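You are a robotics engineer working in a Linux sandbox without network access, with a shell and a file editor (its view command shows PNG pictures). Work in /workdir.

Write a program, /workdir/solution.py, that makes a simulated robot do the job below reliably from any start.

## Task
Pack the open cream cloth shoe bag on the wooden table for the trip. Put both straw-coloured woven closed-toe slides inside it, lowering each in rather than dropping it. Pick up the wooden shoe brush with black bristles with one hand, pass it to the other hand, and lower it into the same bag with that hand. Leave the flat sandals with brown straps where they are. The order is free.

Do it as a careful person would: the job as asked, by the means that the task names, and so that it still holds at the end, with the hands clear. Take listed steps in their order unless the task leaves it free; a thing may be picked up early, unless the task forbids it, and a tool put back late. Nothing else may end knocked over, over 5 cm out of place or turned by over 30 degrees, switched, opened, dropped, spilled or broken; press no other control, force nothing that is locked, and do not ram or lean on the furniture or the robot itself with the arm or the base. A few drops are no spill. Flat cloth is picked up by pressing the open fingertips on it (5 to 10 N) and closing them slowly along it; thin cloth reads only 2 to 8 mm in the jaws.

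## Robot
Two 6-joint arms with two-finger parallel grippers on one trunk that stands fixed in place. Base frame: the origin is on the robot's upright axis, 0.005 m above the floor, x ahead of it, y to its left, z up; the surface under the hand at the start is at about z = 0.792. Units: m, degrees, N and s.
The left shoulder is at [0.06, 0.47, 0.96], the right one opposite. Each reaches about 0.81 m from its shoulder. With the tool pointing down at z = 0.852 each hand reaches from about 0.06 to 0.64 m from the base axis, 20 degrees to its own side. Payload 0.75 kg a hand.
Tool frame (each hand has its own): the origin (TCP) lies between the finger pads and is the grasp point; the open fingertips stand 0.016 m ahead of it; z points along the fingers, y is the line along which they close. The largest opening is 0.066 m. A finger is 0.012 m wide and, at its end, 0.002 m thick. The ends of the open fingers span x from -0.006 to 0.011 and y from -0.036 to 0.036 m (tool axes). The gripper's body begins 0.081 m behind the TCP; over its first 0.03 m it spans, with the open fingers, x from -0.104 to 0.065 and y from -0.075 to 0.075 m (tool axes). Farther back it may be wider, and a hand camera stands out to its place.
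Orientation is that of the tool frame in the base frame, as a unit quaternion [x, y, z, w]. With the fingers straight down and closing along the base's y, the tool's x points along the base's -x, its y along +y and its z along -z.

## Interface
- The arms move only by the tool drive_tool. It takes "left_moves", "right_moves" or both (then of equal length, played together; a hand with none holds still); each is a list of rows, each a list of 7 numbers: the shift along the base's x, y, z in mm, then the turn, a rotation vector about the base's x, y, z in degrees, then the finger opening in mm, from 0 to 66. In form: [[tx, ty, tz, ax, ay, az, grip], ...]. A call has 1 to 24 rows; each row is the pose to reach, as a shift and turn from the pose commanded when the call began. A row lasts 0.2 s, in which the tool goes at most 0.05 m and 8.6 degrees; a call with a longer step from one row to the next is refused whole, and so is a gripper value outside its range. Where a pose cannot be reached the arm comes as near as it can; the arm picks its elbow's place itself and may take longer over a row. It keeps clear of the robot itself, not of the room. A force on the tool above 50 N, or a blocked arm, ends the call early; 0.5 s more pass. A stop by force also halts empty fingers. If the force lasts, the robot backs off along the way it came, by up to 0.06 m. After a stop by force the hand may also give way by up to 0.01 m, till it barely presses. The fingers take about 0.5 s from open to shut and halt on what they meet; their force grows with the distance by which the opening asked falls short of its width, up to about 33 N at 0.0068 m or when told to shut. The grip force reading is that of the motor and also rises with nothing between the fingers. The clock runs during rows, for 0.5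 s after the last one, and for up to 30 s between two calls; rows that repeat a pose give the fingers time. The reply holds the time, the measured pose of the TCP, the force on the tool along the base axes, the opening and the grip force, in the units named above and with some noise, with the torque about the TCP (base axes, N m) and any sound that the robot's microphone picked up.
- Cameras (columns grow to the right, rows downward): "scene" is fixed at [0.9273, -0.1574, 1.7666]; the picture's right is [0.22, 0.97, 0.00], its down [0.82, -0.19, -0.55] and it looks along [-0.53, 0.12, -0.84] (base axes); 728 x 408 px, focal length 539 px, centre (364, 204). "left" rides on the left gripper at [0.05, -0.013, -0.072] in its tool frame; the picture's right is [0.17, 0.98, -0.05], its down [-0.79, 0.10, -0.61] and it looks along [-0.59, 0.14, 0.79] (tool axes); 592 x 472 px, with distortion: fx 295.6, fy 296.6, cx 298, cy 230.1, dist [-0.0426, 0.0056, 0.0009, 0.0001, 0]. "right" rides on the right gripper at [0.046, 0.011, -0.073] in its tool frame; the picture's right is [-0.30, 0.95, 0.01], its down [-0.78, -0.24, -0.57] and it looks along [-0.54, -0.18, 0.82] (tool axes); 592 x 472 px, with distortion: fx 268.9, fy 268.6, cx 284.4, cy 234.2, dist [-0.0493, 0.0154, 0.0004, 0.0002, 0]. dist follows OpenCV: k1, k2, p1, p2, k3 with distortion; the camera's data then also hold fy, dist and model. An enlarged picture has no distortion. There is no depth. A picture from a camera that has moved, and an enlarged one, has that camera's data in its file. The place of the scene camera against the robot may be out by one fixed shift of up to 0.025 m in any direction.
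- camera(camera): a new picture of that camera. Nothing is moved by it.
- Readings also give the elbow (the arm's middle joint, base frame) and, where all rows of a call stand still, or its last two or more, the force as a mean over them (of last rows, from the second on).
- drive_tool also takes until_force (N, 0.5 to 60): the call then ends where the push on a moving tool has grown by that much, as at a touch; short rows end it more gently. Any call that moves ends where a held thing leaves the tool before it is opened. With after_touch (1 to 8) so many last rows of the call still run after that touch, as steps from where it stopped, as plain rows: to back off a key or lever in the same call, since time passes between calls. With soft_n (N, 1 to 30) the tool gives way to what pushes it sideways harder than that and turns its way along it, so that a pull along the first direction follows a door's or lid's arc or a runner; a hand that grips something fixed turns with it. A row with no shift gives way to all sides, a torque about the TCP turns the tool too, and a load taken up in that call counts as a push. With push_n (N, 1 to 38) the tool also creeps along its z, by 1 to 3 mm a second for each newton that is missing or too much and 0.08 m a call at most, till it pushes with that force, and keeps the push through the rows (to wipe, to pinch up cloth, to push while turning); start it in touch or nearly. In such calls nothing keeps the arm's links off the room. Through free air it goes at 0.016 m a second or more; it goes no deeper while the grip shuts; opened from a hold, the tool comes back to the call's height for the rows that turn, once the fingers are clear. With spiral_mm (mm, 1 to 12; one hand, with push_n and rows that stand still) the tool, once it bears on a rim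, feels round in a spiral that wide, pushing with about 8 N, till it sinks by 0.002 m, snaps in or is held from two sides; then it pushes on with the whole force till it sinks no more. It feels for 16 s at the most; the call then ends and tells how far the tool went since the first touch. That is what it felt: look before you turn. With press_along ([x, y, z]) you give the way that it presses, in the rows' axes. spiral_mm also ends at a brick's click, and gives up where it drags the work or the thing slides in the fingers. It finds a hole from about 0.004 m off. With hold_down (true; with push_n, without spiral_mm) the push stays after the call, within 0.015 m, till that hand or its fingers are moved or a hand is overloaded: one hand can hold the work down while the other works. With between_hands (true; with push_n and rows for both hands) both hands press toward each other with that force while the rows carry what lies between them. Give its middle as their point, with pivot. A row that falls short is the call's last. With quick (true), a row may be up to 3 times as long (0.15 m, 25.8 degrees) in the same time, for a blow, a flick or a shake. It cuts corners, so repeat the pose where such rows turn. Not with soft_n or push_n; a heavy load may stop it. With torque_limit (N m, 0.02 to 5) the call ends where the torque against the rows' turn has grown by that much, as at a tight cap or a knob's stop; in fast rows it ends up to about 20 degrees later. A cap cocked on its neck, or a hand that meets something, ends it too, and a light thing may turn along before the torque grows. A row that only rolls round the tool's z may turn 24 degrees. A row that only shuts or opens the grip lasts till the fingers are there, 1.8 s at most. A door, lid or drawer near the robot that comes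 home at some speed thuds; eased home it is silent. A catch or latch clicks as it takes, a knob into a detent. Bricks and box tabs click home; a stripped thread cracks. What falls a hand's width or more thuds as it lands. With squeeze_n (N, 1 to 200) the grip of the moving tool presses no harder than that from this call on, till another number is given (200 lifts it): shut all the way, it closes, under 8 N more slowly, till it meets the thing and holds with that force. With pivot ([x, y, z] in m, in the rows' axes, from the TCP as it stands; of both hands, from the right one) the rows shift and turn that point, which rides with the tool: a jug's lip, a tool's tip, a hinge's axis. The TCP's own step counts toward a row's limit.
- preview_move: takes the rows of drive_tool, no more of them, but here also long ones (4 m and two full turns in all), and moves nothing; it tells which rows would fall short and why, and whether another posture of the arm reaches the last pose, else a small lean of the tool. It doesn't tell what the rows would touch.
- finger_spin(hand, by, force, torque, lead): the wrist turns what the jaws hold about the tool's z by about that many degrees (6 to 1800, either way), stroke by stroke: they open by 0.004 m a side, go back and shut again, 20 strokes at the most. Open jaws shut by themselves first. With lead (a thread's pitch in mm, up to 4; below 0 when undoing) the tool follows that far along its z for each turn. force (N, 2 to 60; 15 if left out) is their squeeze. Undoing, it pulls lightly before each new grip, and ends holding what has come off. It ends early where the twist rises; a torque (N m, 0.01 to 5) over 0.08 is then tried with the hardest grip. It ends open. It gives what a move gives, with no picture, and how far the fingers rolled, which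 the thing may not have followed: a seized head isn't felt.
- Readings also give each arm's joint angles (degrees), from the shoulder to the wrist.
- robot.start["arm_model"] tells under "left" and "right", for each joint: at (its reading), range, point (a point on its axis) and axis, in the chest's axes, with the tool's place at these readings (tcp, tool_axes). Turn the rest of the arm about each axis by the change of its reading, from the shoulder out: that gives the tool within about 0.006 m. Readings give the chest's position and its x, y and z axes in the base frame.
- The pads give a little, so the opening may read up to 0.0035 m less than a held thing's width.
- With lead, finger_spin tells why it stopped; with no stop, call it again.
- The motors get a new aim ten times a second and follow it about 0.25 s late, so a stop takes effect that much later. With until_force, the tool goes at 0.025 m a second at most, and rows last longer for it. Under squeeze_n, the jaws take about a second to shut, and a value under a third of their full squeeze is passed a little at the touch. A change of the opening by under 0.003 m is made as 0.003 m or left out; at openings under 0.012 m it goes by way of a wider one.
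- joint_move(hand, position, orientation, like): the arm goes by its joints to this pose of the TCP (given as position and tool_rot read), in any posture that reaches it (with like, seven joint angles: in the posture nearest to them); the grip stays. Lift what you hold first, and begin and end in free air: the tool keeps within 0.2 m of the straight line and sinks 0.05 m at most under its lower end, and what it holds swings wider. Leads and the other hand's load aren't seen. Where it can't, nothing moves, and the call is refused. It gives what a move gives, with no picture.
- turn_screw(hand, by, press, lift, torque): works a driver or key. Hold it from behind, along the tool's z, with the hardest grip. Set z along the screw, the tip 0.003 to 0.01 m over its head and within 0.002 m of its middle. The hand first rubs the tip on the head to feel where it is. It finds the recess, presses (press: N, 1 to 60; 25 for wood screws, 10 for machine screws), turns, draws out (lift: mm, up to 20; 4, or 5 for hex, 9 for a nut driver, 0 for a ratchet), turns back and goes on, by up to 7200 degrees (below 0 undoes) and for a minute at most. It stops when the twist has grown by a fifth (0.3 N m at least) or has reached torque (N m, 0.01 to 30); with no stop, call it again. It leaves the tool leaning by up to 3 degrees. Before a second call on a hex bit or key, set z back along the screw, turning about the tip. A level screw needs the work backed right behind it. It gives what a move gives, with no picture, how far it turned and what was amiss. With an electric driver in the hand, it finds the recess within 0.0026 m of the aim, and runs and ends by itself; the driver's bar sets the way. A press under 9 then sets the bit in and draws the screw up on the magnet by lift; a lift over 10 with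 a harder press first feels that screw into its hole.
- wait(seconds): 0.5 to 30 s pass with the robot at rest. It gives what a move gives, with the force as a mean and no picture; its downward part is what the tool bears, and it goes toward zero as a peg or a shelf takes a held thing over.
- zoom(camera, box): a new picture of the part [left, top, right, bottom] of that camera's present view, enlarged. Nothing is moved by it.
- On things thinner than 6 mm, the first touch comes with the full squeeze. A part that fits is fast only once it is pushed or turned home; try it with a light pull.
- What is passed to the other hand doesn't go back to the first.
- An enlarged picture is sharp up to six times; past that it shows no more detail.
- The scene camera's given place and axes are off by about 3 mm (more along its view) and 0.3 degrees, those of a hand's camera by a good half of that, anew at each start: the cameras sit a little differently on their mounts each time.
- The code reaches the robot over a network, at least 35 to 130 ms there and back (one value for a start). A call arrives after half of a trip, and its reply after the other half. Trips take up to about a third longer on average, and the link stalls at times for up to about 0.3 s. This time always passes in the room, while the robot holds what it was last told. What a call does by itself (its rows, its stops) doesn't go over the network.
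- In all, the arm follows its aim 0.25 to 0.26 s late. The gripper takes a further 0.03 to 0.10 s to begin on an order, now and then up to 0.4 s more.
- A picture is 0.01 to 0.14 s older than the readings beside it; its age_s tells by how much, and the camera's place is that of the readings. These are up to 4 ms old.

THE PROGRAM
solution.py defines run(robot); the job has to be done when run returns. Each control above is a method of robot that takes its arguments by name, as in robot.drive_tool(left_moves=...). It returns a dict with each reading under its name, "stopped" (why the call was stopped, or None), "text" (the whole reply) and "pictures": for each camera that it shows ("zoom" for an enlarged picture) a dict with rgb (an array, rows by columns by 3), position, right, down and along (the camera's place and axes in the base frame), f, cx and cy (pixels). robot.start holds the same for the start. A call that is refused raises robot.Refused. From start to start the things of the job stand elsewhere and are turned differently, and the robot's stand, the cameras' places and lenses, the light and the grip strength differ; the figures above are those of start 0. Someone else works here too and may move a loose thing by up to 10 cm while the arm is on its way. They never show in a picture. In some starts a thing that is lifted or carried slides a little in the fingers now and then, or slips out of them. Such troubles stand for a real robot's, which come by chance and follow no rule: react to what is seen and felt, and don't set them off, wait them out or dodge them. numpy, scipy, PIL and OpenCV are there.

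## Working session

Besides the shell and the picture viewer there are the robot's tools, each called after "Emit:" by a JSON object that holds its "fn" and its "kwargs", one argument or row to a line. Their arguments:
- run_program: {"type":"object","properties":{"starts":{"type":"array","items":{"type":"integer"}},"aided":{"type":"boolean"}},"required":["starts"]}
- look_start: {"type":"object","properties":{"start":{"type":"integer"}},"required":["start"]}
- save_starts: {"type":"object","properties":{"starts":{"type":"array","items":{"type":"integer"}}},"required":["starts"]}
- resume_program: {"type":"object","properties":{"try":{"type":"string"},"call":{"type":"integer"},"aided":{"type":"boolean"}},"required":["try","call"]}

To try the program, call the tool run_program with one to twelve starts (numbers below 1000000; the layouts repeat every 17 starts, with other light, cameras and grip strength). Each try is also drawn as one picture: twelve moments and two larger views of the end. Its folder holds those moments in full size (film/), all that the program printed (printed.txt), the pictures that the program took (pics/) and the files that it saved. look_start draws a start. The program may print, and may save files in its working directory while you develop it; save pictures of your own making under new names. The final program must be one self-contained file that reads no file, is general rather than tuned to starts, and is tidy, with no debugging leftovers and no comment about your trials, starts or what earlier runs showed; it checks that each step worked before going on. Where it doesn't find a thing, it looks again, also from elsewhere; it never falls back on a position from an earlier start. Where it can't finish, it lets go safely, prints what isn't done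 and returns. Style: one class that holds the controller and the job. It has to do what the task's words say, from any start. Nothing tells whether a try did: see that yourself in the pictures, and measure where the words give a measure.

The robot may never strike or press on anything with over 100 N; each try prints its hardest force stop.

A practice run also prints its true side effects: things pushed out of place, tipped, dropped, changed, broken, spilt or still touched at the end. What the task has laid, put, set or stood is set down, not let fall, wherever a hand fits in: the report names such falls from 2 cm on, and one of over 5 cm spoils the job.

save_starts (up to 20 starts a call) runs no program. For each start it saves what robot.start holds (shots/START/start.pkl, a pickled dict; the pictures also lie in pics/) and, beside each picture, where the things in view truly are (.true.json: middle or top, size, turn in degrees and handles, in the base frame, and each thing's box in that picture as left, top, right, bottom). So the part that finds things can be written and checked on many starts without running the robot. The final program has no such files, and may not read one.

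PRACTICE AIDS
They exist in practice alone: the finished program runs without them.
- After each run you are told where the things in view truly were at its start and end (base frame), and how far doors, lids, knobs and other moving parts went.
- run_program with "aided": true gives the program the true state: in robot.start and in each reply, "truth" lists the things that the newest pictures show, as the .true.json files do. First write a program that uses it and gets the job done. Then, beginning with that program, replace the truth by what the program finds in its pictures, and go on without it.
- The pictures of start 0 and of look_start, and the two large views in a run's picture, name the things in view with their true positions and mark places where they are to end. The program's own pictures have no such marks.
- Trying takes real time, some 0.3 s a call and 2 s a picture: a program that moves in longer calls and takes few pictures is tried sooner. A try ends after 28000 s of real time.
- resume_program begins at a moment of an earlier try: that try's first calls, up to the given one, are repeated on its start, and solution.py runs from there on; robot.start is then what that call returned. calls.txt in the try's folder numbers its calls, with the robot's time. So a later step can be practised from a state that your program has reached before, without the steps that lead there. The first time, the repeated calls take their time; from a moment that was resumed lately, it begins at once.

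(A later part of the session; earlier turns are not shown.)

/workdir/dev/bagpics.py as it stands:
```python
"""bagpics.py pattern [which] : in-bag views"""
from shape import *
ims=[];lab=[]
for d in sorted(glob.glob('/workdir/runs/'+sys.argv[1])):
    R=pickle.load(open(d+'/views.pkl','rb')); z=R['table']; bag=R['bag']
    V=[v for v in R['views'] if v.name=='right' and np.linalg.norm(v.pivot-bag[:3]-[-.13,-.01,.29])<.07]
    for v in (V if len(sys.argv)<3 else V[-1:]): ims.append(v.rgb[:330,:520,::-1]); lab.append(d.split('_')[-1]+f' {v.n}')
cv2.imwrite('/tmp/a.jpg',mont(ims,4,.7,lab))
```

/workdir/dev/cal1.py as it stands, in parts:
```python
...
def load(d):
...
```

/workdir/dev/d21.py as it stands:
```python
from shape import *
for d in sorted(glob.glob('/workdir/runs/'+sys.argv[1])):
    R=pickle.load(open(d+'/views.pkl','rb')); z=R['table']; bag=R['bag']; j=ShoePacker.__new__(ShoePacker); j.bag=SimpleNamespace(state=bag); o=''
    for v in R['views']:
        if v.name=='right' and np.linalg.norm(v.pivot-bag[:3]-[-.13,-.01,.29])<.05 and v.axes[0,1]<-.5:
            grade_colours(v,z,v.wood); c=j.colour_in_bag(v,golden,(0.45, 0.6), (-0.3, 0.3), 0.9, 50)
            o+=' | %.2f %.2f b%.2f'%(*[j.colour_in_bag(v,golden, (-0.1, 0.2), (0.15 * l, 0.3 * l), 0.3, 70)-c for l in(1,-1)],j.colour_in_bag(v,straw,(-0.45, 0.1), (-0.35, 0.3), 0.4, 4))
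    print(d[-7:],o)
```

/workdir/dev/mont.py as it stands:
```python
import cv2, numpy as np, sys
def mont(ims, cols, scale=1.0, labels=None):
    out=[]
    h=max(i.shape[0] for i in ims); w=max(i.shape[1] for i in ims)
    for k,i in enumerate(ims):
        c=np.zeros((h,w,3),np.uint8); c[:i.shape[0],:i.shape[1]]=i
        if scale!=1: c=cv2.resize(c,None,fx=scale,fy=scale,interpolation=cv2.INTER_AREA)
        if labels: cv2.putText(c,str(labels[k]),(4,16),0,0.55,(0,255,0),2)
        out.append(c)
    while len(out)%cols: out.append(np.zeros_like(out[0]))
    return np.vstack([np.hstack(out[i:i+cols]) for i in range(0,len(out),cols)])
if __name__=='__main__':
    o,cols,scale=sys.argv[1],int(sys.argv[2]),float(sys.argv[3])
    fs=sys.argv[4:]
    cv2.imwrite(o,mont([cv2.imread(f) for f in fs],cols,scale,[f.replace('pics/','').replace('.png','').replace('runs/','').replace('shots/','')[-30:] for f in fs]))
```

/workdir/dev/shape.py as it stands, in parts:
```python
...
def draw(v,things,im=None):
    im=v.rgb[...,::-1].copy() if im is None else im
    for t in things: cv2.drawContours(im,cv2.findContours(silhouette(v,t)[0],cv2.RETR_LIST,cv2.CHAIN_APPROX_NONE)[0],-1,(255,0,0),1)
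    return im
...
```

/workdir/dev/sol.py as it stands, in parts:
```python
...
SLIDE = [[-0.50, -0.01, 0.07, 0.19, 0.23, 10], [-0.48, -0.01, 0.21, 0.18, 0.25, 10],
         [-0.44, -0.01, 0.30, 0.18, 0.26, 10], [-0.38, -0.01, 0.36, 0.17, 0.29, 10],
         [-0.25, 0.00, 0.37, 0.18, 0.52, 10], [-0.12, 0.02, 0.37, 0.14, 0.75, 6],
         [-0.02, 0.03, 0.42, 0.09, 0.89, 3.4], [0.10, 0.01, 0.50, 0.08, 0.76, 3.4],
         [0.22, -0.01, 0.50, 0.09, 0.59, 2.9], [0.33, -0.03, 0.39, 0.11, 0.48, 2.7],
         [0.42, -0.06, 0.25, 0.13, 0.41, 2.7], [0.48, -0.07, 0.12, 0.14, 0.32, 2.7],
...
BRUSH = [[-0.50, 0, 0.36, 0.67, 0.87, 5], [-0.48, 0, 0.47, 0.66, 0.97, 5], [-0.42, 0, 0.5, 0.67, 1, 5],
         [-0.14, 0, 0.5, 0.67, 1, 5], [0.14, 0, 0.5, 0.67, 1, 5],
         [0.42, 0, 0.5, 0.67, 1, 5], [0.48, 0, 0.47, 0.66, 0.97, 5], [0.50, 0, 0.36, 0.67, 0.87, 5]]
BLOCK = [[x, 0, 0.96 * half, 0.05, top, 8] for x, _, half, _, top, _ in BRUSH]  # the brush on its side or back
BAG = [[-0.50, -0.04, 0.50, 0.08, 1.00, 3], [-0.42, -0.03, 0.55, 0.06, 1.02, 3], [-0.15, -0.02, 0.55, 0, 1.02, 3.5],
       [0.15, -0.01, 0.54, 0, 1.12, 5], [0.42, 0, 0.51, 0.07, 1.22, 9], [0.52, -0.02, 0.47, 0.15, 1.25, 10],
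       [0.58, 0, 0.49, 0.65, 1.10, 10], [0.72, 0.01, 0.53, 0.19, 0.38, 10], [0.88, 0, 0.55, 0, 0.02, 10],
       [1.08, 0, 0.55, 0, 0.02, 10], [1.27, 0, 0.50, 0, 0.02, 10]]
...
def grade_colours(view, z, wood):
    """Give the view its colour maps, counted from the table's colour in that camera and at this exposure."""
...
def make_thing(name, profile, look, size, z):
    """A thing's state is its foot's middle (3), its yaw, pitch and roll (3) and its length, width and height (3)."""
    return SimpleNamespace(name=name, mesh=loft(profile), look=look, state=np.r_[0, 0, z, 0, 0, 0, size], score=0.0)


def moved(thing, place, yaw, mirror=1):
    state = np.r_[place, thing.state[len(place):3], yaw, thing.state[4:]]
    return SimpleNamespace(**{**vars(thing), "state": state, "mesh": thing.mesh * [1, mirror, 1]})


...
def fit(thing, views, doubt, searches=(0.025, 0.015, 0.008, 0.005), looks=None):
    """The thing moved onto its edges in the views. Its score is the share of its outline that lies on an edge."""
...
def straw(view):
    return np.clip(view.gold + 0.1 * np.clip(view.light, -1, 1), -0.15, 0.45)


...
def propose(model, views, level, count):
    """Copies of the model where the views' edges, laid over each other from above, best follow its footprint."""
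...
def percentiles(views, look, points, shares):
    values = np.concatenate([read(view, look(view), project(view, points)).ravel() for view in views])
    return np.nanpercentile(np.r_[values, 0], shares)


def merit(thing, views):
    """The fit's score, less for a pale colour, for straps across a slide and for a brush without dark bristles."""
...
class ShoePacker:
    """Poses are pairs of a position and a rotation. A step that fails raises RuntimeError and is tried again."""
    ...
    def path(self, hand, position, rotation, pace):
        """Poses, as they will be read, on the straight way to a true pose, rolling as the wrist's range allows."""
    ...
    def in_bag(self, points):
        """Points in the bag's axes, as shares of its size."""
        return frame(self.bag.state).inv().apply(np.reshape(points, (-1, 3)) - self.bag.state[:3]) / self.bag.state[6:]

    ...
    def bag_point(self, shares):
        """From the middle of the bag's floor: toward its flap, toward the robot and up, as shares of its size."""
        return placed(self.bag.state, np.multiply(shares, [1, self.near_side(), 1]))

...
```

View /workdir/runs/021_start7/film.png

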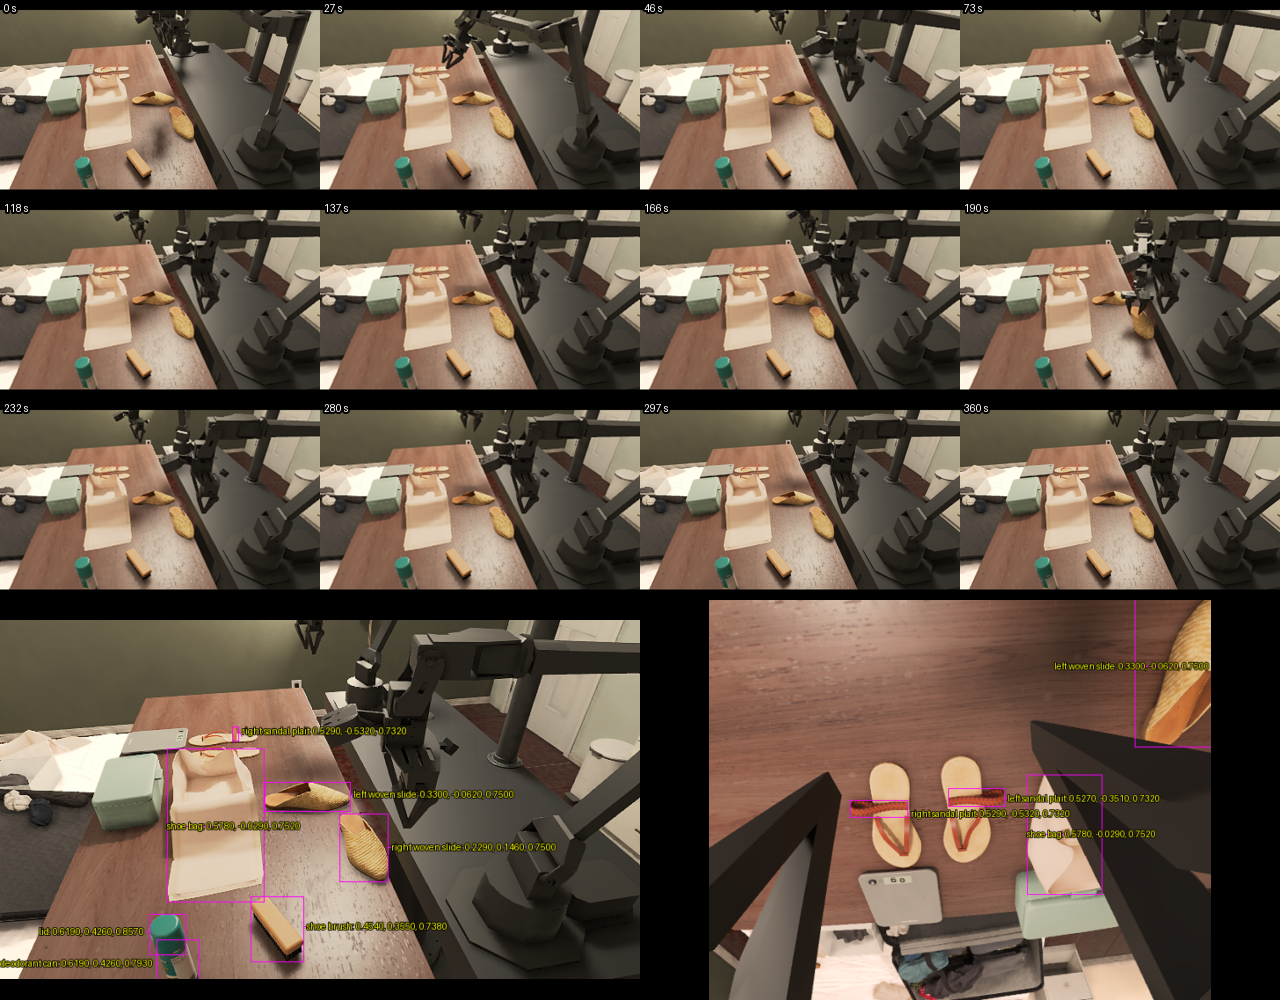

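```bash
cd /workdir; cat > solution.py <<'E'
import numpy as np
from scipy.spatial.transform import Rotation
def run(robot):
    o=robot.start
    print({k:v for k,v in o.items() if k not in('pictures','truth','text','arm_model')})
    for row in ([0,0,-22,0,0,0,42],[0,0,10,0,0,0,42],[20,0,-22,0,0,0,42],[40,0,-22,0,0,0,42],[0,-40,-22,0,0,0,42],[0,0,-22,0,10,0,42],[0,0,-22,0,-10,0,42],[0,0,-22,-10,0,0,42],[0,0,-22,0,0,30,42],[0,0,-22,0,0,-30,42]):
        r=robot.preview_move(right_moves=[row]); print(row,{k:v for k,v in r.items() if k!='pictures'})
E
for s in 3 10; do echo == $s; python dev/tr.py 021_start$s 40 330 | grep -v "^colour_in\|^carry\|^clear_h" | cut -c1-230 | head -90; done
```

```text
== 3
-> bag[0.652 -0.151 0.793 88 0 0] s0.64 
slide_packed 1 
pack_slide 1 
take_slide 2 
search slide 2 -> slide[0.411 0.235 0.793 101 0 0] s0.81 
bring_within_reach slide[0.411 0.235 0.793 101 0 0] s0.81 . 
pick left 
follow -> slide[0.41 0.232 0.793 102 0 0] s0.99 
follow -> slide[0.411 0.232 0.793 102 0 0] s1.00 
follow -> slide[0.411 0.232 0.793 102 0 0] s1.00 
close_on left 
lay_on_table left 
let_go left 
search slide 2 
#123 cam l right [0.332 -0.007 0.828]89/0 -> slide[0.331 -0.002 0.793 90 0 0] s0.84 
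pick right 
follow -> slide[0.33 -0.001 0.793 89 0 0] s1.00 
follow -> slide[0.33 0.0 0.793 89 0 0] s1.00 
follow -> slide[0.33 0.0 0.793 89 0 0] s1.00 
close_on right 
#177 cam s right [0.407 -0.153 0.988]87/4 
inspect_slide 
follow -> slide[0.404 -0.148 0.952 88 -1 7] s0.74 
#182 cam s right [0.639 -0.103 1.022]88/33 
#184 cam s right [0.644 -0.126 0.951]87/28 
#186 cam s right [0.647 -0.179 0.911]88/23 
#188 cam s right [0.633 -0.167 0.874]89/12 
#190 cam s right [0.601 -0.163 0.83]88/2 
let_go right 
slide_packed 1 
#199 cam r right [0.603 -0.164 0.828]88/0 
slide_packed -1 
pack_slide -1 
take_slide 1 
search slide 1 
slide_packed -1 
pack_slide -1 
take_slide 1 
search slide 1 
slide_packed -1 
pack_slide -1 
take_slide 1 
search slide 1 
== 10
-> bag[0.588 -0.17 0.739 86 0 0] s0.62 
slide_packed 1 
pack_slide 1 
take_slide 2 
search slide 2 -> slide[0.334 -0.329 0.739 93 0 0] s1.00 slide[0.334 0.222 0.739 261 0 0] s0.99 
pick right 
follow -> slide[0.334 -0.325 0.739 93 0 0] s1.00 
follow -> slide[0.334 -0.325 0.739 93 0 0] s1.00 
follow -> slide[0.334 -0.325 0.739 94 0 0] s1.00 
close_on right 
#82 r t 200.9 [0.3615 -0.3465 0.8482] F [4.0 2.6 2.4] gap 0.0 q [17 3 0 133 16 34 -84] STOP row 7 (right hand): the held thing left the tool; the commanded p 
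slide_packed 1 
#89 cam r left w[0.341 -0.333 0.763]89/0 
pack_slide 1 
take_slide 2 
search slide 2 -> slide[0.344 -0.332 0.739 89 0 0] s1.00 slide[0.334 0.223 0.739 261 0 0] s1.00 
pick right 
follow -> slide[0.345 -0.328 0.739 89 0 0] s1.00 
follow -> slide[0.344 -0.328 0.739 89 0 0] s1.00 
follow -> slide[0.345 -0.329 0.739 89 0 0] s1.00 
close_on right 
#118 cam s left w[0.365 -0.16 0.92]84/0 
inspect_slide 
follow -> slide[0.364 -0.159 0.892 85 -0 7] s0.90 
#123 cam s left w[0.59 -0.126 0.934]85/19 
#125 cam s left w[0.584 -0.144 0.868]85/25 
#127 cam s left w[0.584 -0.191 0.835]86/23 
#129 cam s left w[0.576 -0.178 0.814]87/13 
#131 cam s left w[0.54 -0.175 0.767]86/5 
let_go right 
slide_packed 1 
#140 cam r left w[0.544 -0.175 0.763]86/0 
slide_packed -1 
pack_slide -1 
take_slide 1 
search slide 1 -> slide[0.334 0.223 0.739 261 0 0] s1.00 
bring_within_reach slide[0.334 0.223 0.739 261 0 0] s1.00 . 
pick left 
follow -> slide[0.334 0.223 0.739 261 0 0] s1.00 
follow -> slide[0.335 0.222 0.739 261 0 0] s1.00 
follow -> slide[0.335 0.222 0.739 262 0 0] s0.93 
close_on left 
lay_on_table left 
let_go left 
search slide 1 
#185 cam l right [0.318 -0.001 0.763]84/0 -> slide[0.32 -0.002 0.739 84 0 0] s0.99 
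pick right 
follow -> slide[0.32 -0.001 0.739 84 0 0] s1.00 
follow -> slide[0.32 -0.001 0.739 84 0 0] s1.00 
follow -> slide[0.32 0.001 0.739 85 0 0] s1.00 
close_on right 
#209 cam s right [0.361 -0.16 0.926]85/9 
inspect_slide 
follow -> slide[0.357 -0.159 0.899 87 1 13] s0.92 
#214 cam s right [0.617 -0.127 0.936]85/19 
#216 cam s right [0.611 -0.147 0.866]84/25 
#218 cam s right [0.61 -0.196 0.834]85/22 
#220 cam s right [0.623 -0.183 0.813]87/12 
#222 cam s right [0.627 -0.178 0.766]86/4 
let_go right 
slide_packed -1 
#231 cam r right [0.629 -0.178 0.763]86/0 
brush_packed -> False 
pack_brush 
take_brush left 
search brush -> brush[0.539 0.28 0.739 79 0 0] s1.00 
bring_within_reach brush[0.539 0.28 0.739 -101 0 0] s1.00 . 
pick left 
follow -> brush[0.541 0.281 0.739 -101 0 0] s1.00 
follow -> brush[0.541 0.281 0.739 -101 0 0] s1.00 
follow -> brush[0.543 0.283 0.739 -101 0 0] s1.00 
close_on left 
#257 l t 561.3 [0.5487 0.281 0.8781] F [9.6 -4.4 2.3] gap 0.0 q [23 38 0 67 -4 74 -80] STOP row 9 (left hand): the held thing left the tool; the commanded po 
brush_packed -> False 
pack_brush 
take_brush left 
search brush 
#262 cam l shoe b[0.562 0.276 0.754]82/0 -> brush[0.558 0.276 0.739 82 0 0] s1.00 
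bring_within_reach brush[0.558 0.276 0.739 -98 0 0] s1.00 . 
pick left 
follow -> brush[0.56 0.276 0.739 -98 0 0] s1.00 
follow -> brush[0.561 0.277 0.739 -98 0 0] s1.00 
follow -> brush[0.562 0.279 0.739 -98 0 0] s1.00 
close_on left 
lay_on_table left 
let_go left 
search brush 
#294 cam l shoe b[0.322 -0.001 0.754]90/0 -> brush[0.323 -0.001 0.739 90 0 0] s0.96 
pick left 
follow -> brush[0.324 -0.002 0.739 -90 0 0] s1.00 
```

Emit:
{"fn": "resume_program", "kwargs": {
  "try": "runs/021_start7",
  "call": 81
}}

```text
start 7: the program ran to its end; ended at 191 s after 10 calls; force stops 0; side effects: slide l lies mostly off the cloth; slide r lies mostly off the cloth; shoe brush lies mostly off the cloth; picture: runs/022_start7/film.png
truly, at the start (base frame, m): left woven slide middle [0.33, -0.062, 0.75], turned 173.0 degrees; shoe bag middle [0.578, -0.029, 0.752]; right woven slide middle [0.229, 0.146, 0.75], turned 94.0 degrees; shoe brush middle [0.454, 0.355, 0.738], turned -63.0 degrees
truly, at the end (base frame, m): left woven slide middle [0.33, -0.062, 0.75], turned 173.0 degrees; shoe bag middle [0.578, -0.029, 0.752]; right woven slide middle [0.229, 0.146, 0.75], turned 94.0 degrees; shoe brush middle [0.454, 0.355, 0.738], turned -63.0 degrees; lid middle [0.619, 0.426, 0.857], turned 109.0 degrees; travel bottle middle [0.548, 0.549, 0.769], turned -166.0 degrees; deodorant can middle [0.619, 0.426, 0.793], turned 109.0 degrees
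truly, parts that move: wash case lid turns from 0 (shut) to 110 (open) degrees: -0 at the start, -0 to -0 on the way, -0 at the end
.0 degrees; no clear posture reaches the last pose from here; it does with the tool turned by [0.0, 15.0, 4.0] degrees about the base axes)", 'right hand would fall short': "row 1 (row 1: the arm would meet the robot's body; short by 0.046 m and 0.0 degrees; no clear posture reaches the last pose from here; it does with the tool turned by [0.0, 15.0, 4.0] degrees about the base axes)"}
[0, 0, -22, 0, 10, 0, 42] {'stopped': None, 'text': "right hand would fall short: row 1 (row 1: the arm would meet the robot's body; short by 0.021 m and 9.0 degrees; another posture of the arm reaches the last pose)", 'right hand would fall short': "row 1 (row 1: the arm would meet the robot's body; short by 0.021 m and 9.0 degrees; another posture of the arm reaches the last pose)"}
[0, 0, -22, 0, -10, 0, 42] {'stopped': None, 'text': "right hand would fall short: row 1 (row 1: the arm would meet the robot's body; short by 0.022 m and 10.0 degrees; no clear posture reaches the last pose from here; it does with the tool turned by [19.0, 19.0, 12.0] degrees about the base axes)", 'right hand would fall short': "row 1 (row 1: the arm would meet the robot's body; short by 0.022 m and 10.0 degrees; no clear posture reaches the last pose from here; it does with the tool turned by [19.0, 19.0, 12.0] degrees about the base axes)"}
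[0, 0, -22, -10, 0, 0, 42] {'stopped': None, 'text': "right hand would fall short: row 1 (row 1: the arm would meet the robot's body; short by 0.021 m and 10.0 degrees; no clear posture reaches the last pose from here)", 'right hand would fall short': "row 1 (row 1: the arm would meet the robot's body; short by 0.021 m and 10.0 degrees; no clear posture reaches the last pose from here)"}
[0, 0, -22, 0, 0, 30, 42] {'stopped': None, 'text': "right hand would fall short: row 1 (row 1: the arm would meet the robot's body; short by 0.022 m and 29.0 degrees; another posture of the arm reaches the last pose)", 'right hand would fall short': "row 1 (row 1: the arm would meet the robot's body; short by 0.022 m and 29.0 degrees; another posture of the arm reaches the last pose)"}
[0, 0, -22, 0, 0, -30, 42] {'stopped': None, 'text': "right hand would fall short: row 1 (row 1: the arm would meet the robot's body; short by 0.022 m and 29.0 degrees; no clear posture reaches the last pose from here)", 'right hand would fall short': "row 1 (row 1: the arm would meet the robot's body; short by 0.022 m and 29.0 degrees; no clear posture reaches the last pose from here)"}
```

```bash
cd /workdir; cut -c1-330 runs/022_start7/printed.txt; python dev/tr.py 021_start10 330 400 | grep -v "^carry\|^clear_h" | cut -c1-230 | head -40; cd dev; python d21.py '021_*' 2>&1 | tail -12; cat shape.py | head -60
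```

```text
{'stopped': None, 'time_s': 190.5, 'left_position': [0.2626, 0.4159, 1.0529], 'left_tool_rot': [0.082, 0.996, -0.032, 0.018], 'left_contact_force': [12.0, -4.7, 4.7], 'left_ft_torque': [-0.05, -0.44, 0.11], 'left_finger_gap': 0.066, 'left_grasp_force': 0.0, 'left_joint angles': [11.7, -30.1, 0.0, 119.6, 3.4, 88.1, 2.3], 'left_el
[0, 0, -22, 0, 0, 0, 42] {'stopped': None, 'text': "right hand would fall short: row 1 (row 1: the arm would meet the robot's body; short by 0.022 m and 0.0 degrees; no clear posture reaches the last pose from here; it does with the tool turned by [11.0, 10.0, 4.0] degrees about the base axes)", 'right hand would fall short': "r
[0, 0, 10, 0, 0, 0, 42] {'stopped': None, 'text': 'every row is in reach', 'every row is in reach': ''}
[20, 0, -22, 0, 0, 0, 42] {'stopped': None, 'text': "right hand would fall short: row 1 (row 1: the arm would meet the robot's body; short by 0.03 m and 0.0 degrees; another posture of the arm reaches the last pose)", 'right hand would fall short': "row 1 (row 1: the arm would meet the robot's body; short by 0.03 m and 0.0 degre
[40, 0, -22, 0, 0, 0, 42] {'stopped': None, 'text': 'every row is in reach', 'every row is in reach': ''}
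[0, -40, -22, 0, 0, 0, 42] {'stopped': None, 'text': "right hand would fall short: row 1 (row 1: the arm would meet the robot's body; short by 0.046 m and 0.0 degrees; no clear posture reaches the last pose from here; it does with the tool turned by [0.0, 15.0, 4.0] degrees about the base axes)", 'right hand would fall short': "
[0, 0, -22, 0, 10, 0, 42] {'stopped': None, 'text': "right hand would fall short: row 1 (row 1: the arm would meet the robot's body; short by 0.021 m and 9.0 degrees; another posture of the arm reaches the last pose)", 'right hand would fall short': "row 1 (row 1: the arm would meet the robot's body; short by 0.021 m and 9.0 deg
[0, 0, -22, 0, -10, 0, 42] {'stopped': None, 'text': "right hand would fall short: row 1 (row 1: the arm would meet the robot's body; short by 0.022 m and 10.0 degrees; no clear posture reaches the last pose from here; it does with the tool turned by [19.0, 19.0, 12.0] degrees about the base axes)", 'right hand would fall short'
[0, 0, -22, -10, 0, 0, 42] {'stopped': None, 'text': "right hand would fall short: row 1 (row 1: the arm would meet the robot's body; short by 0.021 m and 10.0 degrees; no clear posture reaches the last pose from here)", 'right hand would fall short': "row 1 (row 1: the arm would meet the robot's body; short by 0.021 m and 10.0 
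[0, 0, -22, 0, 0, 30, 42] {'stopped': None, 'text': "right hand would fall short: row 1 (row 1: the arm would meet the robot's body; short by 0.022 m and 29.0 degrees; another posture of the arm reaches the last pose)", 'right hand would fall short': "row 1 (row 1: the arm would meet the robot's body; short by 0.022 m and 29.0 d
[0, 0, -22, 0, 0, -30, 42] {'stopped': None, 'text': "right hand would fall short: row 1 (row 1: the arm would meet the robot's body; short by 0.022 m and 29.0 degrees; no clear posture reaches the last pose from here)", 'right hand would fall short': "row 1 (row 1: the arm would meet the robot's body; short by 0.022 m and 29.0 

#335 cam s shoe b[0.59 -0.21 0.898]-3/3 
#337 cam s shoe b[0.593 -0.227 0.814]-5/1 
#339 cam s shoe b[0.593 -0.237 0.787]-4/0 
let_go right 
brush_packed 
#347 cam r left w[0.543 -0.175 0.763]86/0 shoe b[0.586 -0.255 0.774]-6/22 
colour_in_bag . . . . 0.4 4 -> 0.0 -> False 
pack_brush 
take_brush right 
search brush 
brush_packed 
colour_in_bag . . . . 0.4 4 -> -0.018259931 -> False 
pack_brush 
take_brush right 
search brush 
Traceback (most recent call last):
  File "/workdir/dev/d21.py", line 3, in <module>
    R=pickle.load(open(d+'/views.pkl','rb')); z=R['table']; bag=R['bag']; j=ShoePacker.__new__(ShoePacker); j.bag=SimpleNamespace(state=bag); o=''
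                  ~~~~^^^^^^^^^^^^^^^^^^^^^
FileNotFoundError: [Errno 2] No such file or directory: '/workdir/runs/021_start0/views.pkl'
from cal1 import *
from mont import mont
def loadcal(d):
    vs,z=pickle.load(open(d+'/cal.pkl','rb'))
    for v in vs: grade_colours(v,z,v.wood)
    return vs,z
def draw(v,things,im=None):
    im=v.rgb[...,::-1].copy() if im is None else im
    for t in things: cv2.drawContours(im,cv2.findContours(silhouette(v,t)[0],cv2.RETR_LIST,cv2.CHAIN_APPROX_NONE)[0],-1,(255,0,0),1)
    return im
U=np.array([-.5,-.48,-.44,-.38,-.25,-.12,-.05,-.02,.1,.22,.33,.42,.48,.5])
w=np.array([.15,.38,.56,.64,.66,.7,.75,.78,.96,.97,.76,.48,.22,.06])/2
P0=np.array([0*w,w,[.22,.22,.22,.22,.2,.16,.12,.1,.08,.08,.08,.1,.12,.14],[.3,.3,.3,.33,.55,.78,.88,1,.88,.7,.55,.45,.33,.25]]).T
def mesh(P,e=(.55,.1)):
    u=-0.5*np.cos(np.linspace(0,np.pi,49)); c,w,b,h=PchipInterpolator(U,P)(u).T[...,None]
    t=np.linspace(0,np.pi,21); p=np.interp(u,[-.3,-.02],[e[1],e[0]])[:,None]
    y=np.sign(np.cos(t))*np.abs(np.cos(t).round(6))**p; z=np.sin(t)
    return np.stack(np.broadcast_arrays(u[:,None],c+w*y,b+(h-b)*z),-1)
if __name__=='__main__':
    D=[]
    for d in sorted(glob.glob('/workdir/runs/00[89]_*')):
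        vs,z=loadcal(d)
        for n,sg in(('left woven slide',1),('right woven slide',-1)):
            t=[v for v in vs if v.name=='scene'][-1].T[n]
            V=[v for v in vs if (v.tag.endswith(n) or v.tag=='survey') and getattr(v,'ok',v.name=='zoom') and n in v.T and np.allclose(v.T[n]['centre'],t['centre'],atol=.003)]
            V=[SimpleNamespace(rgb=v.rgb,lens=v.lens,dist=v.dist,eye=v.eye,axes=v.axes,clear=v.clear,S=straw(v).astype(np.float16),tag=v.tag) for v in V]
            th=make_thing(None,[*t['centre'][:2],z],t['yaw'],t['size']); D.append([th,sg,V,th.state.copy()])
    P=P0.copy(); e=np.array([.7,.15]); look=lambda v:v.S.astype(np.float32)
    for it,s in enumerate((.015,.012,.008,.006,.005,.005)):
        M=mesh(P,e); E=[]
        for k in D:
            k[0].mesh=M*[1,k[1],1]; k[0]=fit(k[0],k[2],look,[.003,.003,0,1,0,0,0,0],[s]) if it else k[0]
            for v in k[2]:
                ed=find_edges(v,k[0],look(v),s); F=k[0].mesh.reshape(-1,3)
                if len(ed[0]): E.append((k,v,ed,((ed[0][:,None]-F)**2).sum(-1).argmin(1)))
        def res(x):
            Q=x[:-2].reshape(P.shape); F=mesh(Q,x[-2:]).reshape(-1,3)
            r=np.concatenate([edge_gaps(v,k[0].state,(F[i]*[1,k[1],1],)+ed[1:])*(ed[3]>.06) for k,v,ed,i in E])*4/s
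            return np.r_[r/(1+r*r)**.33,(Q-P0).ravel()*30,np.diff(Q-P0,2,axis=0).ravel()*60]
        x=least_squares(res,np.r_[P.ravel(),e],max_nfev=4).x; P=x[:-2].reshape(P.shape); e=x[-2:]
        print(it,res(x).std()*s/4,e,np.mean([k[0].score for k in D]))
    print(np.c_[U,P].round(3)); pickle.dump((P,e),open('slide.pkl','wb'))
    dd=np.array([np.r_[turn('z',-k[3][3]).apply(k[0].state[:3]-k[3][:3])[:2]*1000*[1,k[1]],(k[0].state[3]-k[3][3])*k[1]] for k in D]); print(dd.mean(0),dd.std(0))
    cv2.imwrite('/tmp/a.jpg',mont([draw(v,[k[0]])[:400,:600] for k in D[8:32:5] for v in k[2][-3:]][:12],4,0.75))
```

```bash
cd /workdir/dev; sed -i "s#^    R=pickle.load(open(d+'/views.pkl'#    if not os.path.exists(d+'/views.pkl'): continue\n&#; s/^from shape import \*/from shape import *\nimport os/" d21.py bagpics.py; python d21.py '021_*'; python bagpics.py '021_*' last
```

```text
_start1  | 0.02 -0.02 b0.23 | 0.02 -0.02 b0.21 | 0.02 -0.02 b0.21 | 0.33 -0.02 b0.20 | 0.32 -0.02 b0.20 | 0.32 -0.02 b0.20 | 0.32 -0.02 b0.19 | 0.33 0.32 b0.10 | 0.28 0.32 b-0.09
start10  | 0.04 -0.02 b0.23 | 0.04 -0.02 b0.23 | 0.04 -0.02 b0.23 | 0.37 -0.02 b0.24 | 0.37 -0.02 b0.24 | 0.37 0.40 b0.22 | 0.37 0.40 b0.00 | 0.37 0.40 b-0.02 | 0.37 0.40 b0.00 | 0.37 0.40 b-0.00
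start14  | 0.02 -0.02 b0.19 | 0.03 -0.02 b0.20 | 0.26 -0.02 b0.16 | 0.26 -0.01 b0.16 | 0.26 0.26 b0.11 | 0.26 0.26 b-0.15
start15  | 0.04 0.00 b0.10 | 0.04 0.00 b0.10 | 0.48 0.00 b0.11 | 0.48 0.00 b0.11 | 0.48 0.00 b0.11 | 0.48 0.55 b0.14 | 0.45 0.54 b-0.15
start16  | 0.04 -0.00 b0.22 | 0.04 -0.00 b0.23 | 0.04 -0.00 b0.23 | 0.34 -0.00 b0.24 | 0.34 -0.00 b0.24 | 0.34 0.40 b0.20 | 0.34 0.39 b-0.15
_start3  | 0.01 -0.01 b0.10 | 0.01 -0.01 b0.10 | 0.40 -0.01 b0.09 | 0.39 -0.01 b0.09 | 0.40 -0.01 b0.09 | 0.40 -0.01 b0.09 | 0.40 -0.01 b0.09 | 0.40 -0.01 b0.09 | 0.40 -0.01 b0.09 | 0.42 -0.01 b-0.15
_start8  | 0.03 0.00 b0.17 | 0.03 0.00 b0.16 | 0.26 0.01 b0.16 | 0.27 0.01 b0.16 | 0.27 0.29 b0.16 | 0.27 0.29 b-0.15
```

View /tmp/a.jpg

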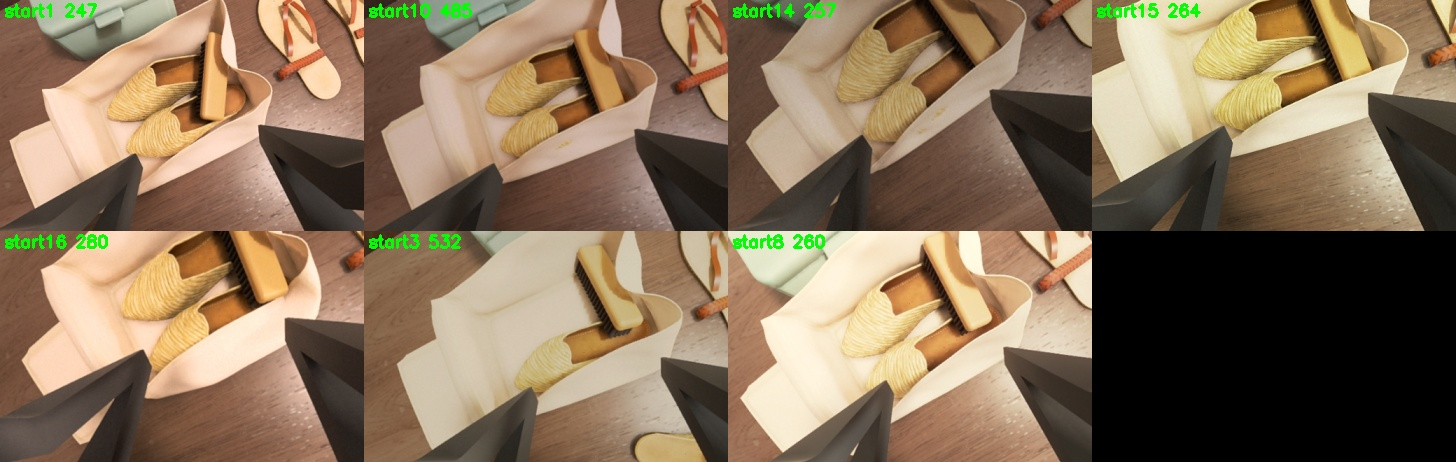

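```bash
cd /workdir/dev; python tr.py 021_start1 40 215 | grep -v "^colour_in\|^clear_h" | cut -c1-200; cat > d22.py <<'E'
from shape import *
import os
for d in sorted(glob.glob('/workdir/runs/'+sys.argv[1])):
    if not os.path.exists(d+'/views.pkl'): continue
    R=pickle.load(open(d+'/views.pkl','rb')); last=None; o=''
    for v in R['views']:
        c=v.T.get('shoe bag',{}).get('centre')
        if c and (last is None or np.abs(np.subtract(c,last)).max()>.0025): o+=f' #{v.n} {c}'; last=c
    print(d[-7:],o)
E
python d22.py '021_*'
```

```text
-> bag[0.568 -0.139 0.738 91 0 0] s0.59 
slide_packed 1 
pack_slide 1 
take_slide 2 
search slide 2 -> slide[0.319 0.059 0.738 170 0 0] s0.97 slide[0.315 -0.11 0.738 326 0 0] s0.96 
pick right 
follow -> slide[0.312 -0.113 0.738 326 0 0] s1.00 
follow -> slide[0.316 -0.114 0.738 326 0 0] s1.00 
follow -> slide[0.316 -0.114 0.738 326 0 0] s1.00 
close_on right 
carry right [ 0.348 -0.143  0.898] . -> slide[0.347 -0.146 0.894 91 1 1] s1.00 
#86 cam s left w[0.351 -0.152 0.925]92/1 
inspect_slide 
follow -> slide[0.348 -0.15 0.896 93 3 3] s0.86 
carry right [ 0.569 -0.194  0.876] . . 0.7 -> slide[0.566 -0.076 0.903 92 -19 -1] s0.86 
#91 cam s left w[0.568 -0.08 0.928]87/14 
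carry right [ 0.569 -0.202  0.798] . . 0.5 -> slide[0.564 -0.092 0.85 91 -25 0] s0.86 
#93 cam s left w[0.566 -0.099 0.874]87/20 
carry right [ 0.57  -0.259  0.77 ] . . 0.4 -> slide[0.567 -0.146 0.809 91 -22 1] s0.86 
#95 cam s left w[0.569 -0.152 0.833]87/17 
carry right [ 0.561 -0.265  0.758] . . 0.4 -> slide[0.558 -0.143 0.788 92 -10 -0] s0.86 
#97 cam s left w[0.559 -0.142 0.813]88/6 
carry right [ 0.526 -0.265  0.738] . . 0.3 -> slide[0.525 -0.146 0.742 90 0 1] s0.86 
#99 cam s left w[0.527 -0.141 0.771]87/1 
let_go right 
slide_packed 1 
#108 cam r left w[0.524 -0.144 0.77]86/0 
find_bag 
search bag -> bag[0.543 -0.138 0.738 88 0 0] s0.54 
slide_packed -1 
pack_slide -1 
take_slide 1 
search slide 1 -> slide[0.318 0.059 0.738 170 0 0] s0.93 
pick right 
follow -> slide[0.316 0.063 0.738 170 0 0] s1.00 
follow -> slide[0.314 0.063 0.738 170 0 0] s1.00 
follow -> slide[0.313 0.063 0.738 170 0 0] s1.00 
close_on right 
carry right [ 0.323 -0.127  0.898] . -> slide[0.32 -0.128 0.898 88 3 -0] s1.00 
#166 cam s right [0.324 -0.127 0.927]88/8 
inspect_slide 
follow -> slide[0.319 -0.129 0.896 89 8 7] s0.91 
carry right [ 0.567 -0.193  0.874] . . 0.7 -> slide[0.576 -0.082 0.905 87 -18 -0] s0.91 
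#171 cam s right [0.577 -0.093 0.932]87/19 
carry right [ 0.567 -0.202  0.797] . . 0.5 -> slide[0.567 -0.092 0.838 87 -24 1] s0.91 
#173 cam s right [0.567 -0.106 0.864]86/26 
carry right [ 0.564 -0.258  0.77 ] . . 0.4 -> slide[0.568 -0.145 0.819 87 -23 0] s0.91 
#175 cam s right [0.568 -0.158 0.845]87/24 
carry right [ 0.577 -0.264  0.758] . . 0.4 -> slide[0.582 -0.144 0.787 88 -10 -1] s0.91 
#177 cam s right [0.582 -0.15 0.816]88/12 
carry right [ 0.581 -0.264  0.738] . . 0.3 -> slide[0.589 -0.143 0.744 87 -0 0] s0.91 
#179 cam s left w[0.511 -0.144 0.77]89/0 right [0.59 -0.144 0.777]88/3 
let_go right 
slide_packed -1 
#188 cam r left w[0.512 -0.144 0.77]89/0 right [0.592 -0.144 0.775]87/7 
brush_packed -> False 
pack_brush 
take_brush left 
search brush -> brush[0.496 0.3 0.738 28 0 0] s0.92 
pick left 
follow -> brush[0.493 0.297 0.738 27 0 0] s1.00 
follow -> brush[0.493 0.298 0.738 27 0 0] s1.00 
follow -> brush[0.493 0.299 0.738 27 0 0] s1.00 
close_on left 
pass_brush 
carry left [0.28  0.    0.898] . 
_start1  #4 [0.569, -0.05, 0.771] #108 [0.549, -0.049, 0.771] #188 [0.537, -0.05, 0.771]
start10  #4 [0.596, -0.085, 0.768]
start14  #4 [0.676, -0.126, 0.835] #198 [0.671, -0.127, 0.835]
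start15  #4 [0.677, -0.18, 0.822] #109 [0.674, -0.179, 0.821]
start16  #4 [0.709, -0.13, 0.836] #280 [0.706, -0.134, 0.835]
_start3  #4 [0.658, -0.066, 0.83] #199 [0.649, -0.066, 0.83]
_start8  #4 [0.724, -0.156, 0.841] #109 [0.714, -0.158, 0.841]
```

```bash
cd /workdir/dev; ls ../runs/021_start1/pics | grep -v json | tr '\n' ' ' | cut -c1-1500; cat > zp.py <<'E'
"""zp.py run n n n : montage of pictures by call number"""
import sys,glob,cv2
from mont import mont
d='/workdir/runs/'+sys.argv[1]; ims=[];lab=[]
for n in sys.argv[2:]:
    for f in sorted(glob.glob(f'{d}/pics/{int(n):03d}_*.png')):
        im=cv2.imread(f); ims.append(cv2.resize(im,(640,400))); lab.append(n)
cv2.imwrite('/tmp/a.jpg',mont(ims,3,.8,lab))
E
```

```text
000_left.png 000_right.png 000_scene.png 005_left.png 007_left.png 010_left.png 014_left.png 017_left.png 021_left.png 024_left.png 027_right.png 030_right.png 032_right.png 036_right.png 039_right.png 043_right.png 046_right.png 048_scene.png 051_left.png 053_left.png 057_right.png 059_right.png 061_scene.png 065_right.png 072_right.png 076_scene.png 078_left.png 080_left.png 084_right.png 086_right.png 088_scene.png 092_right.png 094_right.png 096_right.png 107_zoom.png 109_left.png 110_scene.png 112_zoom.png 114_zoom.png 116_zoom.png 118_zoom.png 121_zoom.png 131_right.png 135_scene.png 137_left.png 139_left.png 142_right.png 144_right.png 147_scene.png 150_right.png 156_right.png 162_right.png 166_scene.png 168_left.png 170_left.png 173_right.png 175_right.png 177_scene.png 181_right.png 184_right.png 186_right.png 196_zoom.png 198_left.png 199_scene.png 201_zoom.png 203_zoom.png 205_zoom.png 207_zoom.png 209_zoom.png 219_right.png 223_scene.png 225_left.png 227_left.png 230_right.png 232_right.png 234_scene.png 237_left.png 239_left.png 241_left.png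 254_left.png 255_right.png 269_zoom.png 271_zoom.png 273_zoom.png 282_right.png 
```

```bash
cd /workdir/dev; python zp.py 021_start1 72 116 118 121 131 205 207 209 219
```

```text
(no output)
```

View /tmp/a.jpg

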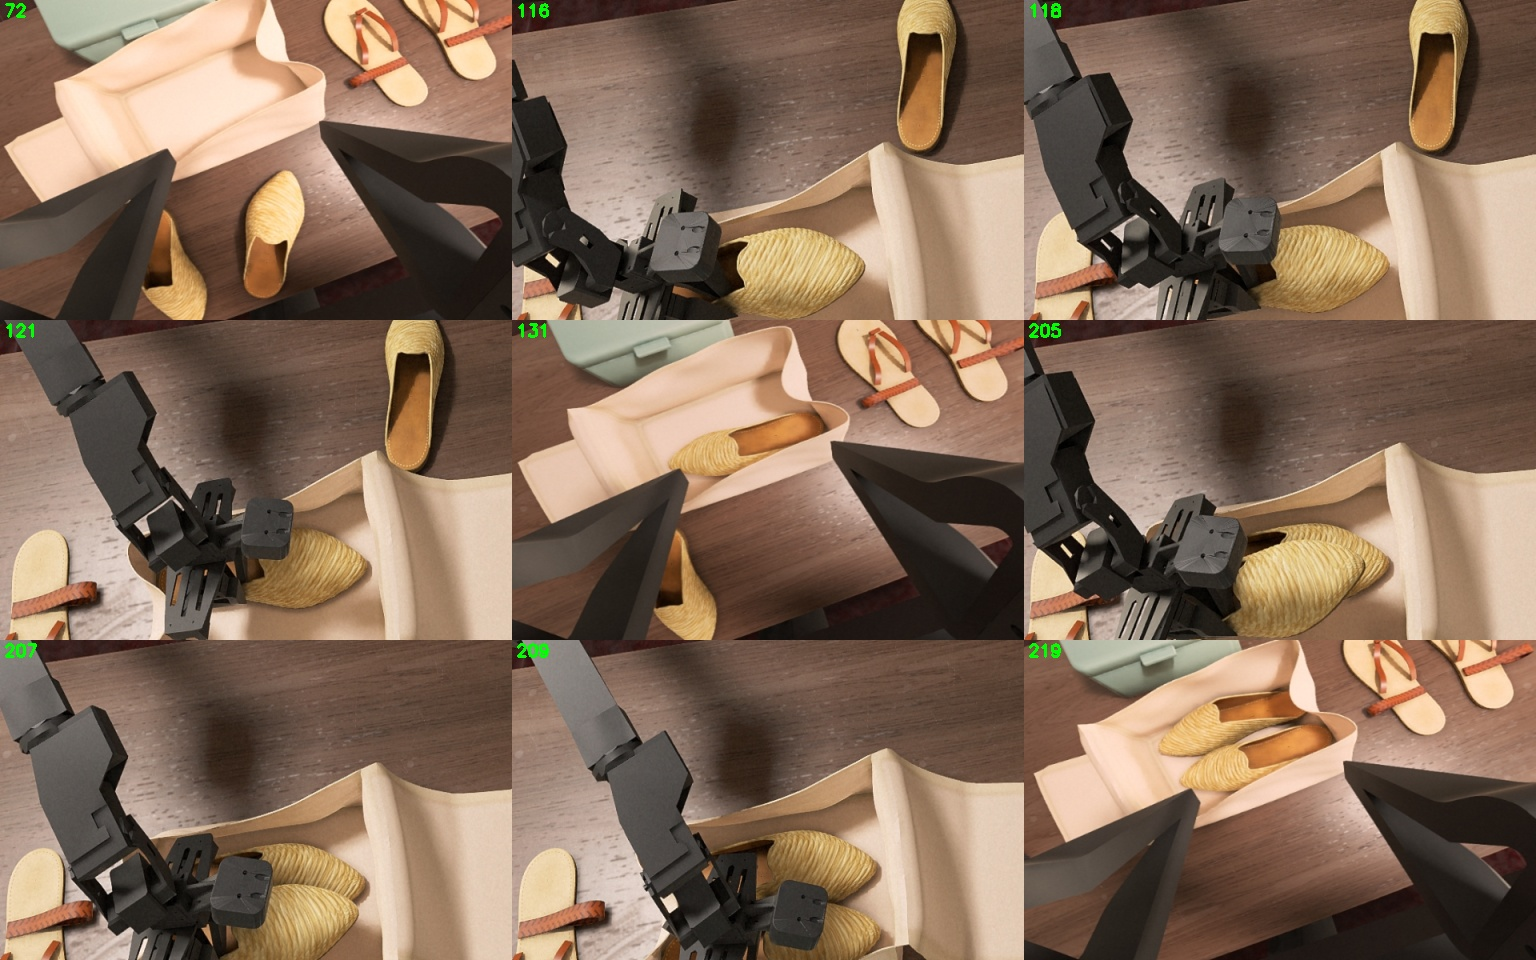

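```bash
cd /workdir/dev; cat > d23.py <<'E'
from shape import *
import os
def models(table):
    return [make_thing(name, profile, look, np.multiply(size, table / 0.8), table)
                       for name, profile, look, size in (("bag", BAG, cream, (0.3, 0.21, 0.1)),
                                                         ("slide", SLIDE, straw, (0.27, 0.092, 0.064)),
                                                         ("brush", BRUSH, straw, (0.149, 0.045, 0.042)),
                                                         ("brush", BLOCK, bristly, (0.149, 0.045, 0.042)))]
if __name__=='__main__':
    R=pickle.load(open('/workdir/runs/021_start3/views.pkl','rb')); z=R['table']
    print([(v.n,v.name[0]) for v in R['views']][:40])
    V=[v for v in R['views'] if 58<v.n<74]
    print([(v.n,v.name[0]) for v in V])
    V=V[-5:]
    for v in V: grade_colours(v,z,v.wood)
    m=models(z)[1]; doubt=np.r_[0.03, 0.03, 0, 10, 0, 0, 0.015 * m.state[6:]]; F=[]
    for g in propose(m,V,.35,10):
        b=max((fit(moved(g,[],g.state[3]+a,mi),V,doubt) for a,mi in product((0,180),(1,-1))),key=lambda t:t.score)
        print(g.state[:4].round(3),b.state[:4].round(3),round(b.score,2),round(merit(b,V),2)); F.append(b)
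    t=min(F,key=lambda b:np.hypot(b.state[0]-.353,b.state[1]+.303))
    ims=[cv2.resize(draw(v,[t]),(592,420)) for v in V[2:]]+[cv2.resize(cv2.cvtColor(np.uint8((straw(v)+.15)/.6*255),cv2.COLOR_GRAY2BGR),(592,420)) for v in V[2:]]
    cv2.imwrite('/tmp/a.jpg',mont(ims,3,.9))
E
python d23.py; cat > d24.py <<'E'
from shape import *
import os
for d in sorted(glob.glob('/workdir/runs/01[67]_*')+glob.glob('/workdir/runs/021_*')):
    if not os.path.exists(d+'/views.pkl'): continue
    R=pickle.load(open(d+'/views.pkl','rb')); z=R['table']; bag=R['bag']; j=ShoePacker.__new__(ShoePacker); j.bag=SimpleNamespace(state=bag); o={0:[],1:[]}
    for v in R['views']:
        if v.name=='right' and np.linalg.norm(v.pivot-bag[:3]-[-.13,-.01,.29])<.05 and v.axes[0,1]<-.5:
            grade_colours(v,z,v.wood); b=np.abs(j.in_bag(v.T['shoe brush']['centre'])[0,:2]).max()<.5
            patch = j.bag_point(list(product(np.linspace(-.45,.1, 60), np.linspace(-.35,.3, 40), [.4])))
            o[int(b)].append(percentiles([v],straw,patch,[.3,1,2,4]))
    print(d[-11:],np.min(o[0],0).round(2),np.max(o[1],0).round(2) if o[1] else '')
E
python d24.py
```

```text
[(4, 'l'), (6, 'l'), (8, 'l'), (11, 'l'), (13, 'l'), (16, 'l'), (18, 'l'), (21, 'r'), (23, 'r'), (25, 'r'), (28, 'r'), (30, 'r'), (33, 'r'), (35, 'r'), (37, 's'), (39, 'l'), (41, 'l'), (44, 'r'), (46, 'r'), (48, 's'), (51, 'r'), (56, 'r'), (59, 's'), (61, 'l'), (63, 'l'), (66, 'r'), (68, 'r'), (70, 's'), (72, 'l'), (74, 'l'), (77, 'r'), (79, 'r'), (81, 's'), (83, 'l'), (86, 'l'), (88, 'l'), (92, 'r'), (95, 'r'), (97, 'r'), (100, 's')]
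[(59, 's'), (61, 'l'), (63, 'l'), (66, 'r'), (68, 'r'), (70, 's'), (72, 'l')]
[  0.415   0.225   0.793 108.   ] [  0.411   0.235   0.793 100.937] 0.89 0.89
[  0.355  -0.305   0.793 240.   ] [  0.355  -0.298   0.793 242.363] 0.7 0.49
[  0.645   0.305   0.793 228.   ] [  0.646   0.318   0.793 230.117] 0.16 -0.13
[ 0.725  0.38   0.793 40.   ] [ 0.731  0.363  0.793 23.935] 0.27 -0.08
[3.80e-01 3.00e-01 7.93e-01 3.04e+02] [3.89000e-01 2.95000e-01 7.93000e-01 2.98306e+02] 0.29 0.11
[  0.605   0.645   0.793 112.   ] [  0.599   0.659   0.793 115.326] 0.32 0.1
[4.65e-01 1.15e-01 7.93e-01 1.16e+02] [4.70000e-01 1.08000e-01 7.93000e-01 1.21203e+02] 0.23 0.22
[ 0.385  0.12   0.793 68.   ] [4.19000e-01 1.09000e-01 7.93000e-01 2.68002e+02] 0.17 -0.17
[ 3.60e-01 -1.80e-01  7.93e-01  2.84e+02] [ 3.99000e-01 -1.82000e-01  7.93000e-01  4.34475e+02] 0.18 -0.18
[ 0.31  -0.375  0.793 52.   ] [ 0.321 -0.364  0.793 61.686] 0.31 0.02
/016_start1 [0.08 0.12 0.14 0.19] 
/016_start8 [0.02 0.09 0.14 0.17] [-0.15 -0.15 -0.15 -0.15]
/016_start9 [0.08 0.1  0.1  0.11] [-0.15 -0.15 -0.15 -0.15]
017_start10 [0.15 0.18 0.21 0.23] 
017_start11 [0.01 0.01 0.01 0.01] 
017_start12 [0.   0.05 0.09 0.13] [-0.15 -0.15 -0.15 -0.15]
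017_start13 [0.16 0.18 0.21 0.22] [-0.15 -0.15 -0.15 -0.15]
017_start15 [0.11 0.11 0.12 0.12] 
017_start16 [0.09 0.12 0.16 0.19] [-0.15 -0.15 -0.15 -0.15]
/017_start2 [0.09 0.14 0.18 0.23] 
/017_start3 [0.1  0.11 0.11 0.11] [-0.15 -0.15 -0.15 -0.15]
/017_start4 [0.09 0.14 0.17 0.2 ] [-0.15 -0.15 -0.15 -0.15]
/017_start5 [0.07 0.13 0.15 0.19] [-0.15 -0.15 -0.15 -0.11]
/017_start6 [0.04 0.1  0.14 0.17] [-0.15 -0.15 -0.15 -0.15]
/017_start7 [0.03 0.08 0.12 0.22] [-0.15 -0.15 -0.15 -0.13]
/021_start1 [-0.13 -0.04  0.04  0.1 ] [-0.15 -0.15 -0.15 -0.12]
021_start10 [0.15 0.17 0.2  0.22] [-0.15 -0.15 -0.15 -0.08]
021_start14 [-0.01  0.04  0.08  0.12] [-0.15 -0.15 -0.15 -0.15]
021_start15 [0.08 0.1  0.1  0.1 ] [-0.15 -0.15 -0.15 -0.15]
021_start16 [0.08 0.15 0.17 0.2 ] [-0.15 -0.15 -0.15 -0.15]
/021_start3 [0.09 0.09 0.09 0.09] [-0.15 -0.15 -0.15 -0.15]
/021_start8 [0.03 0.08 0.14 0.16] [-0.15 -0.15 -0.15 -0.15]
```

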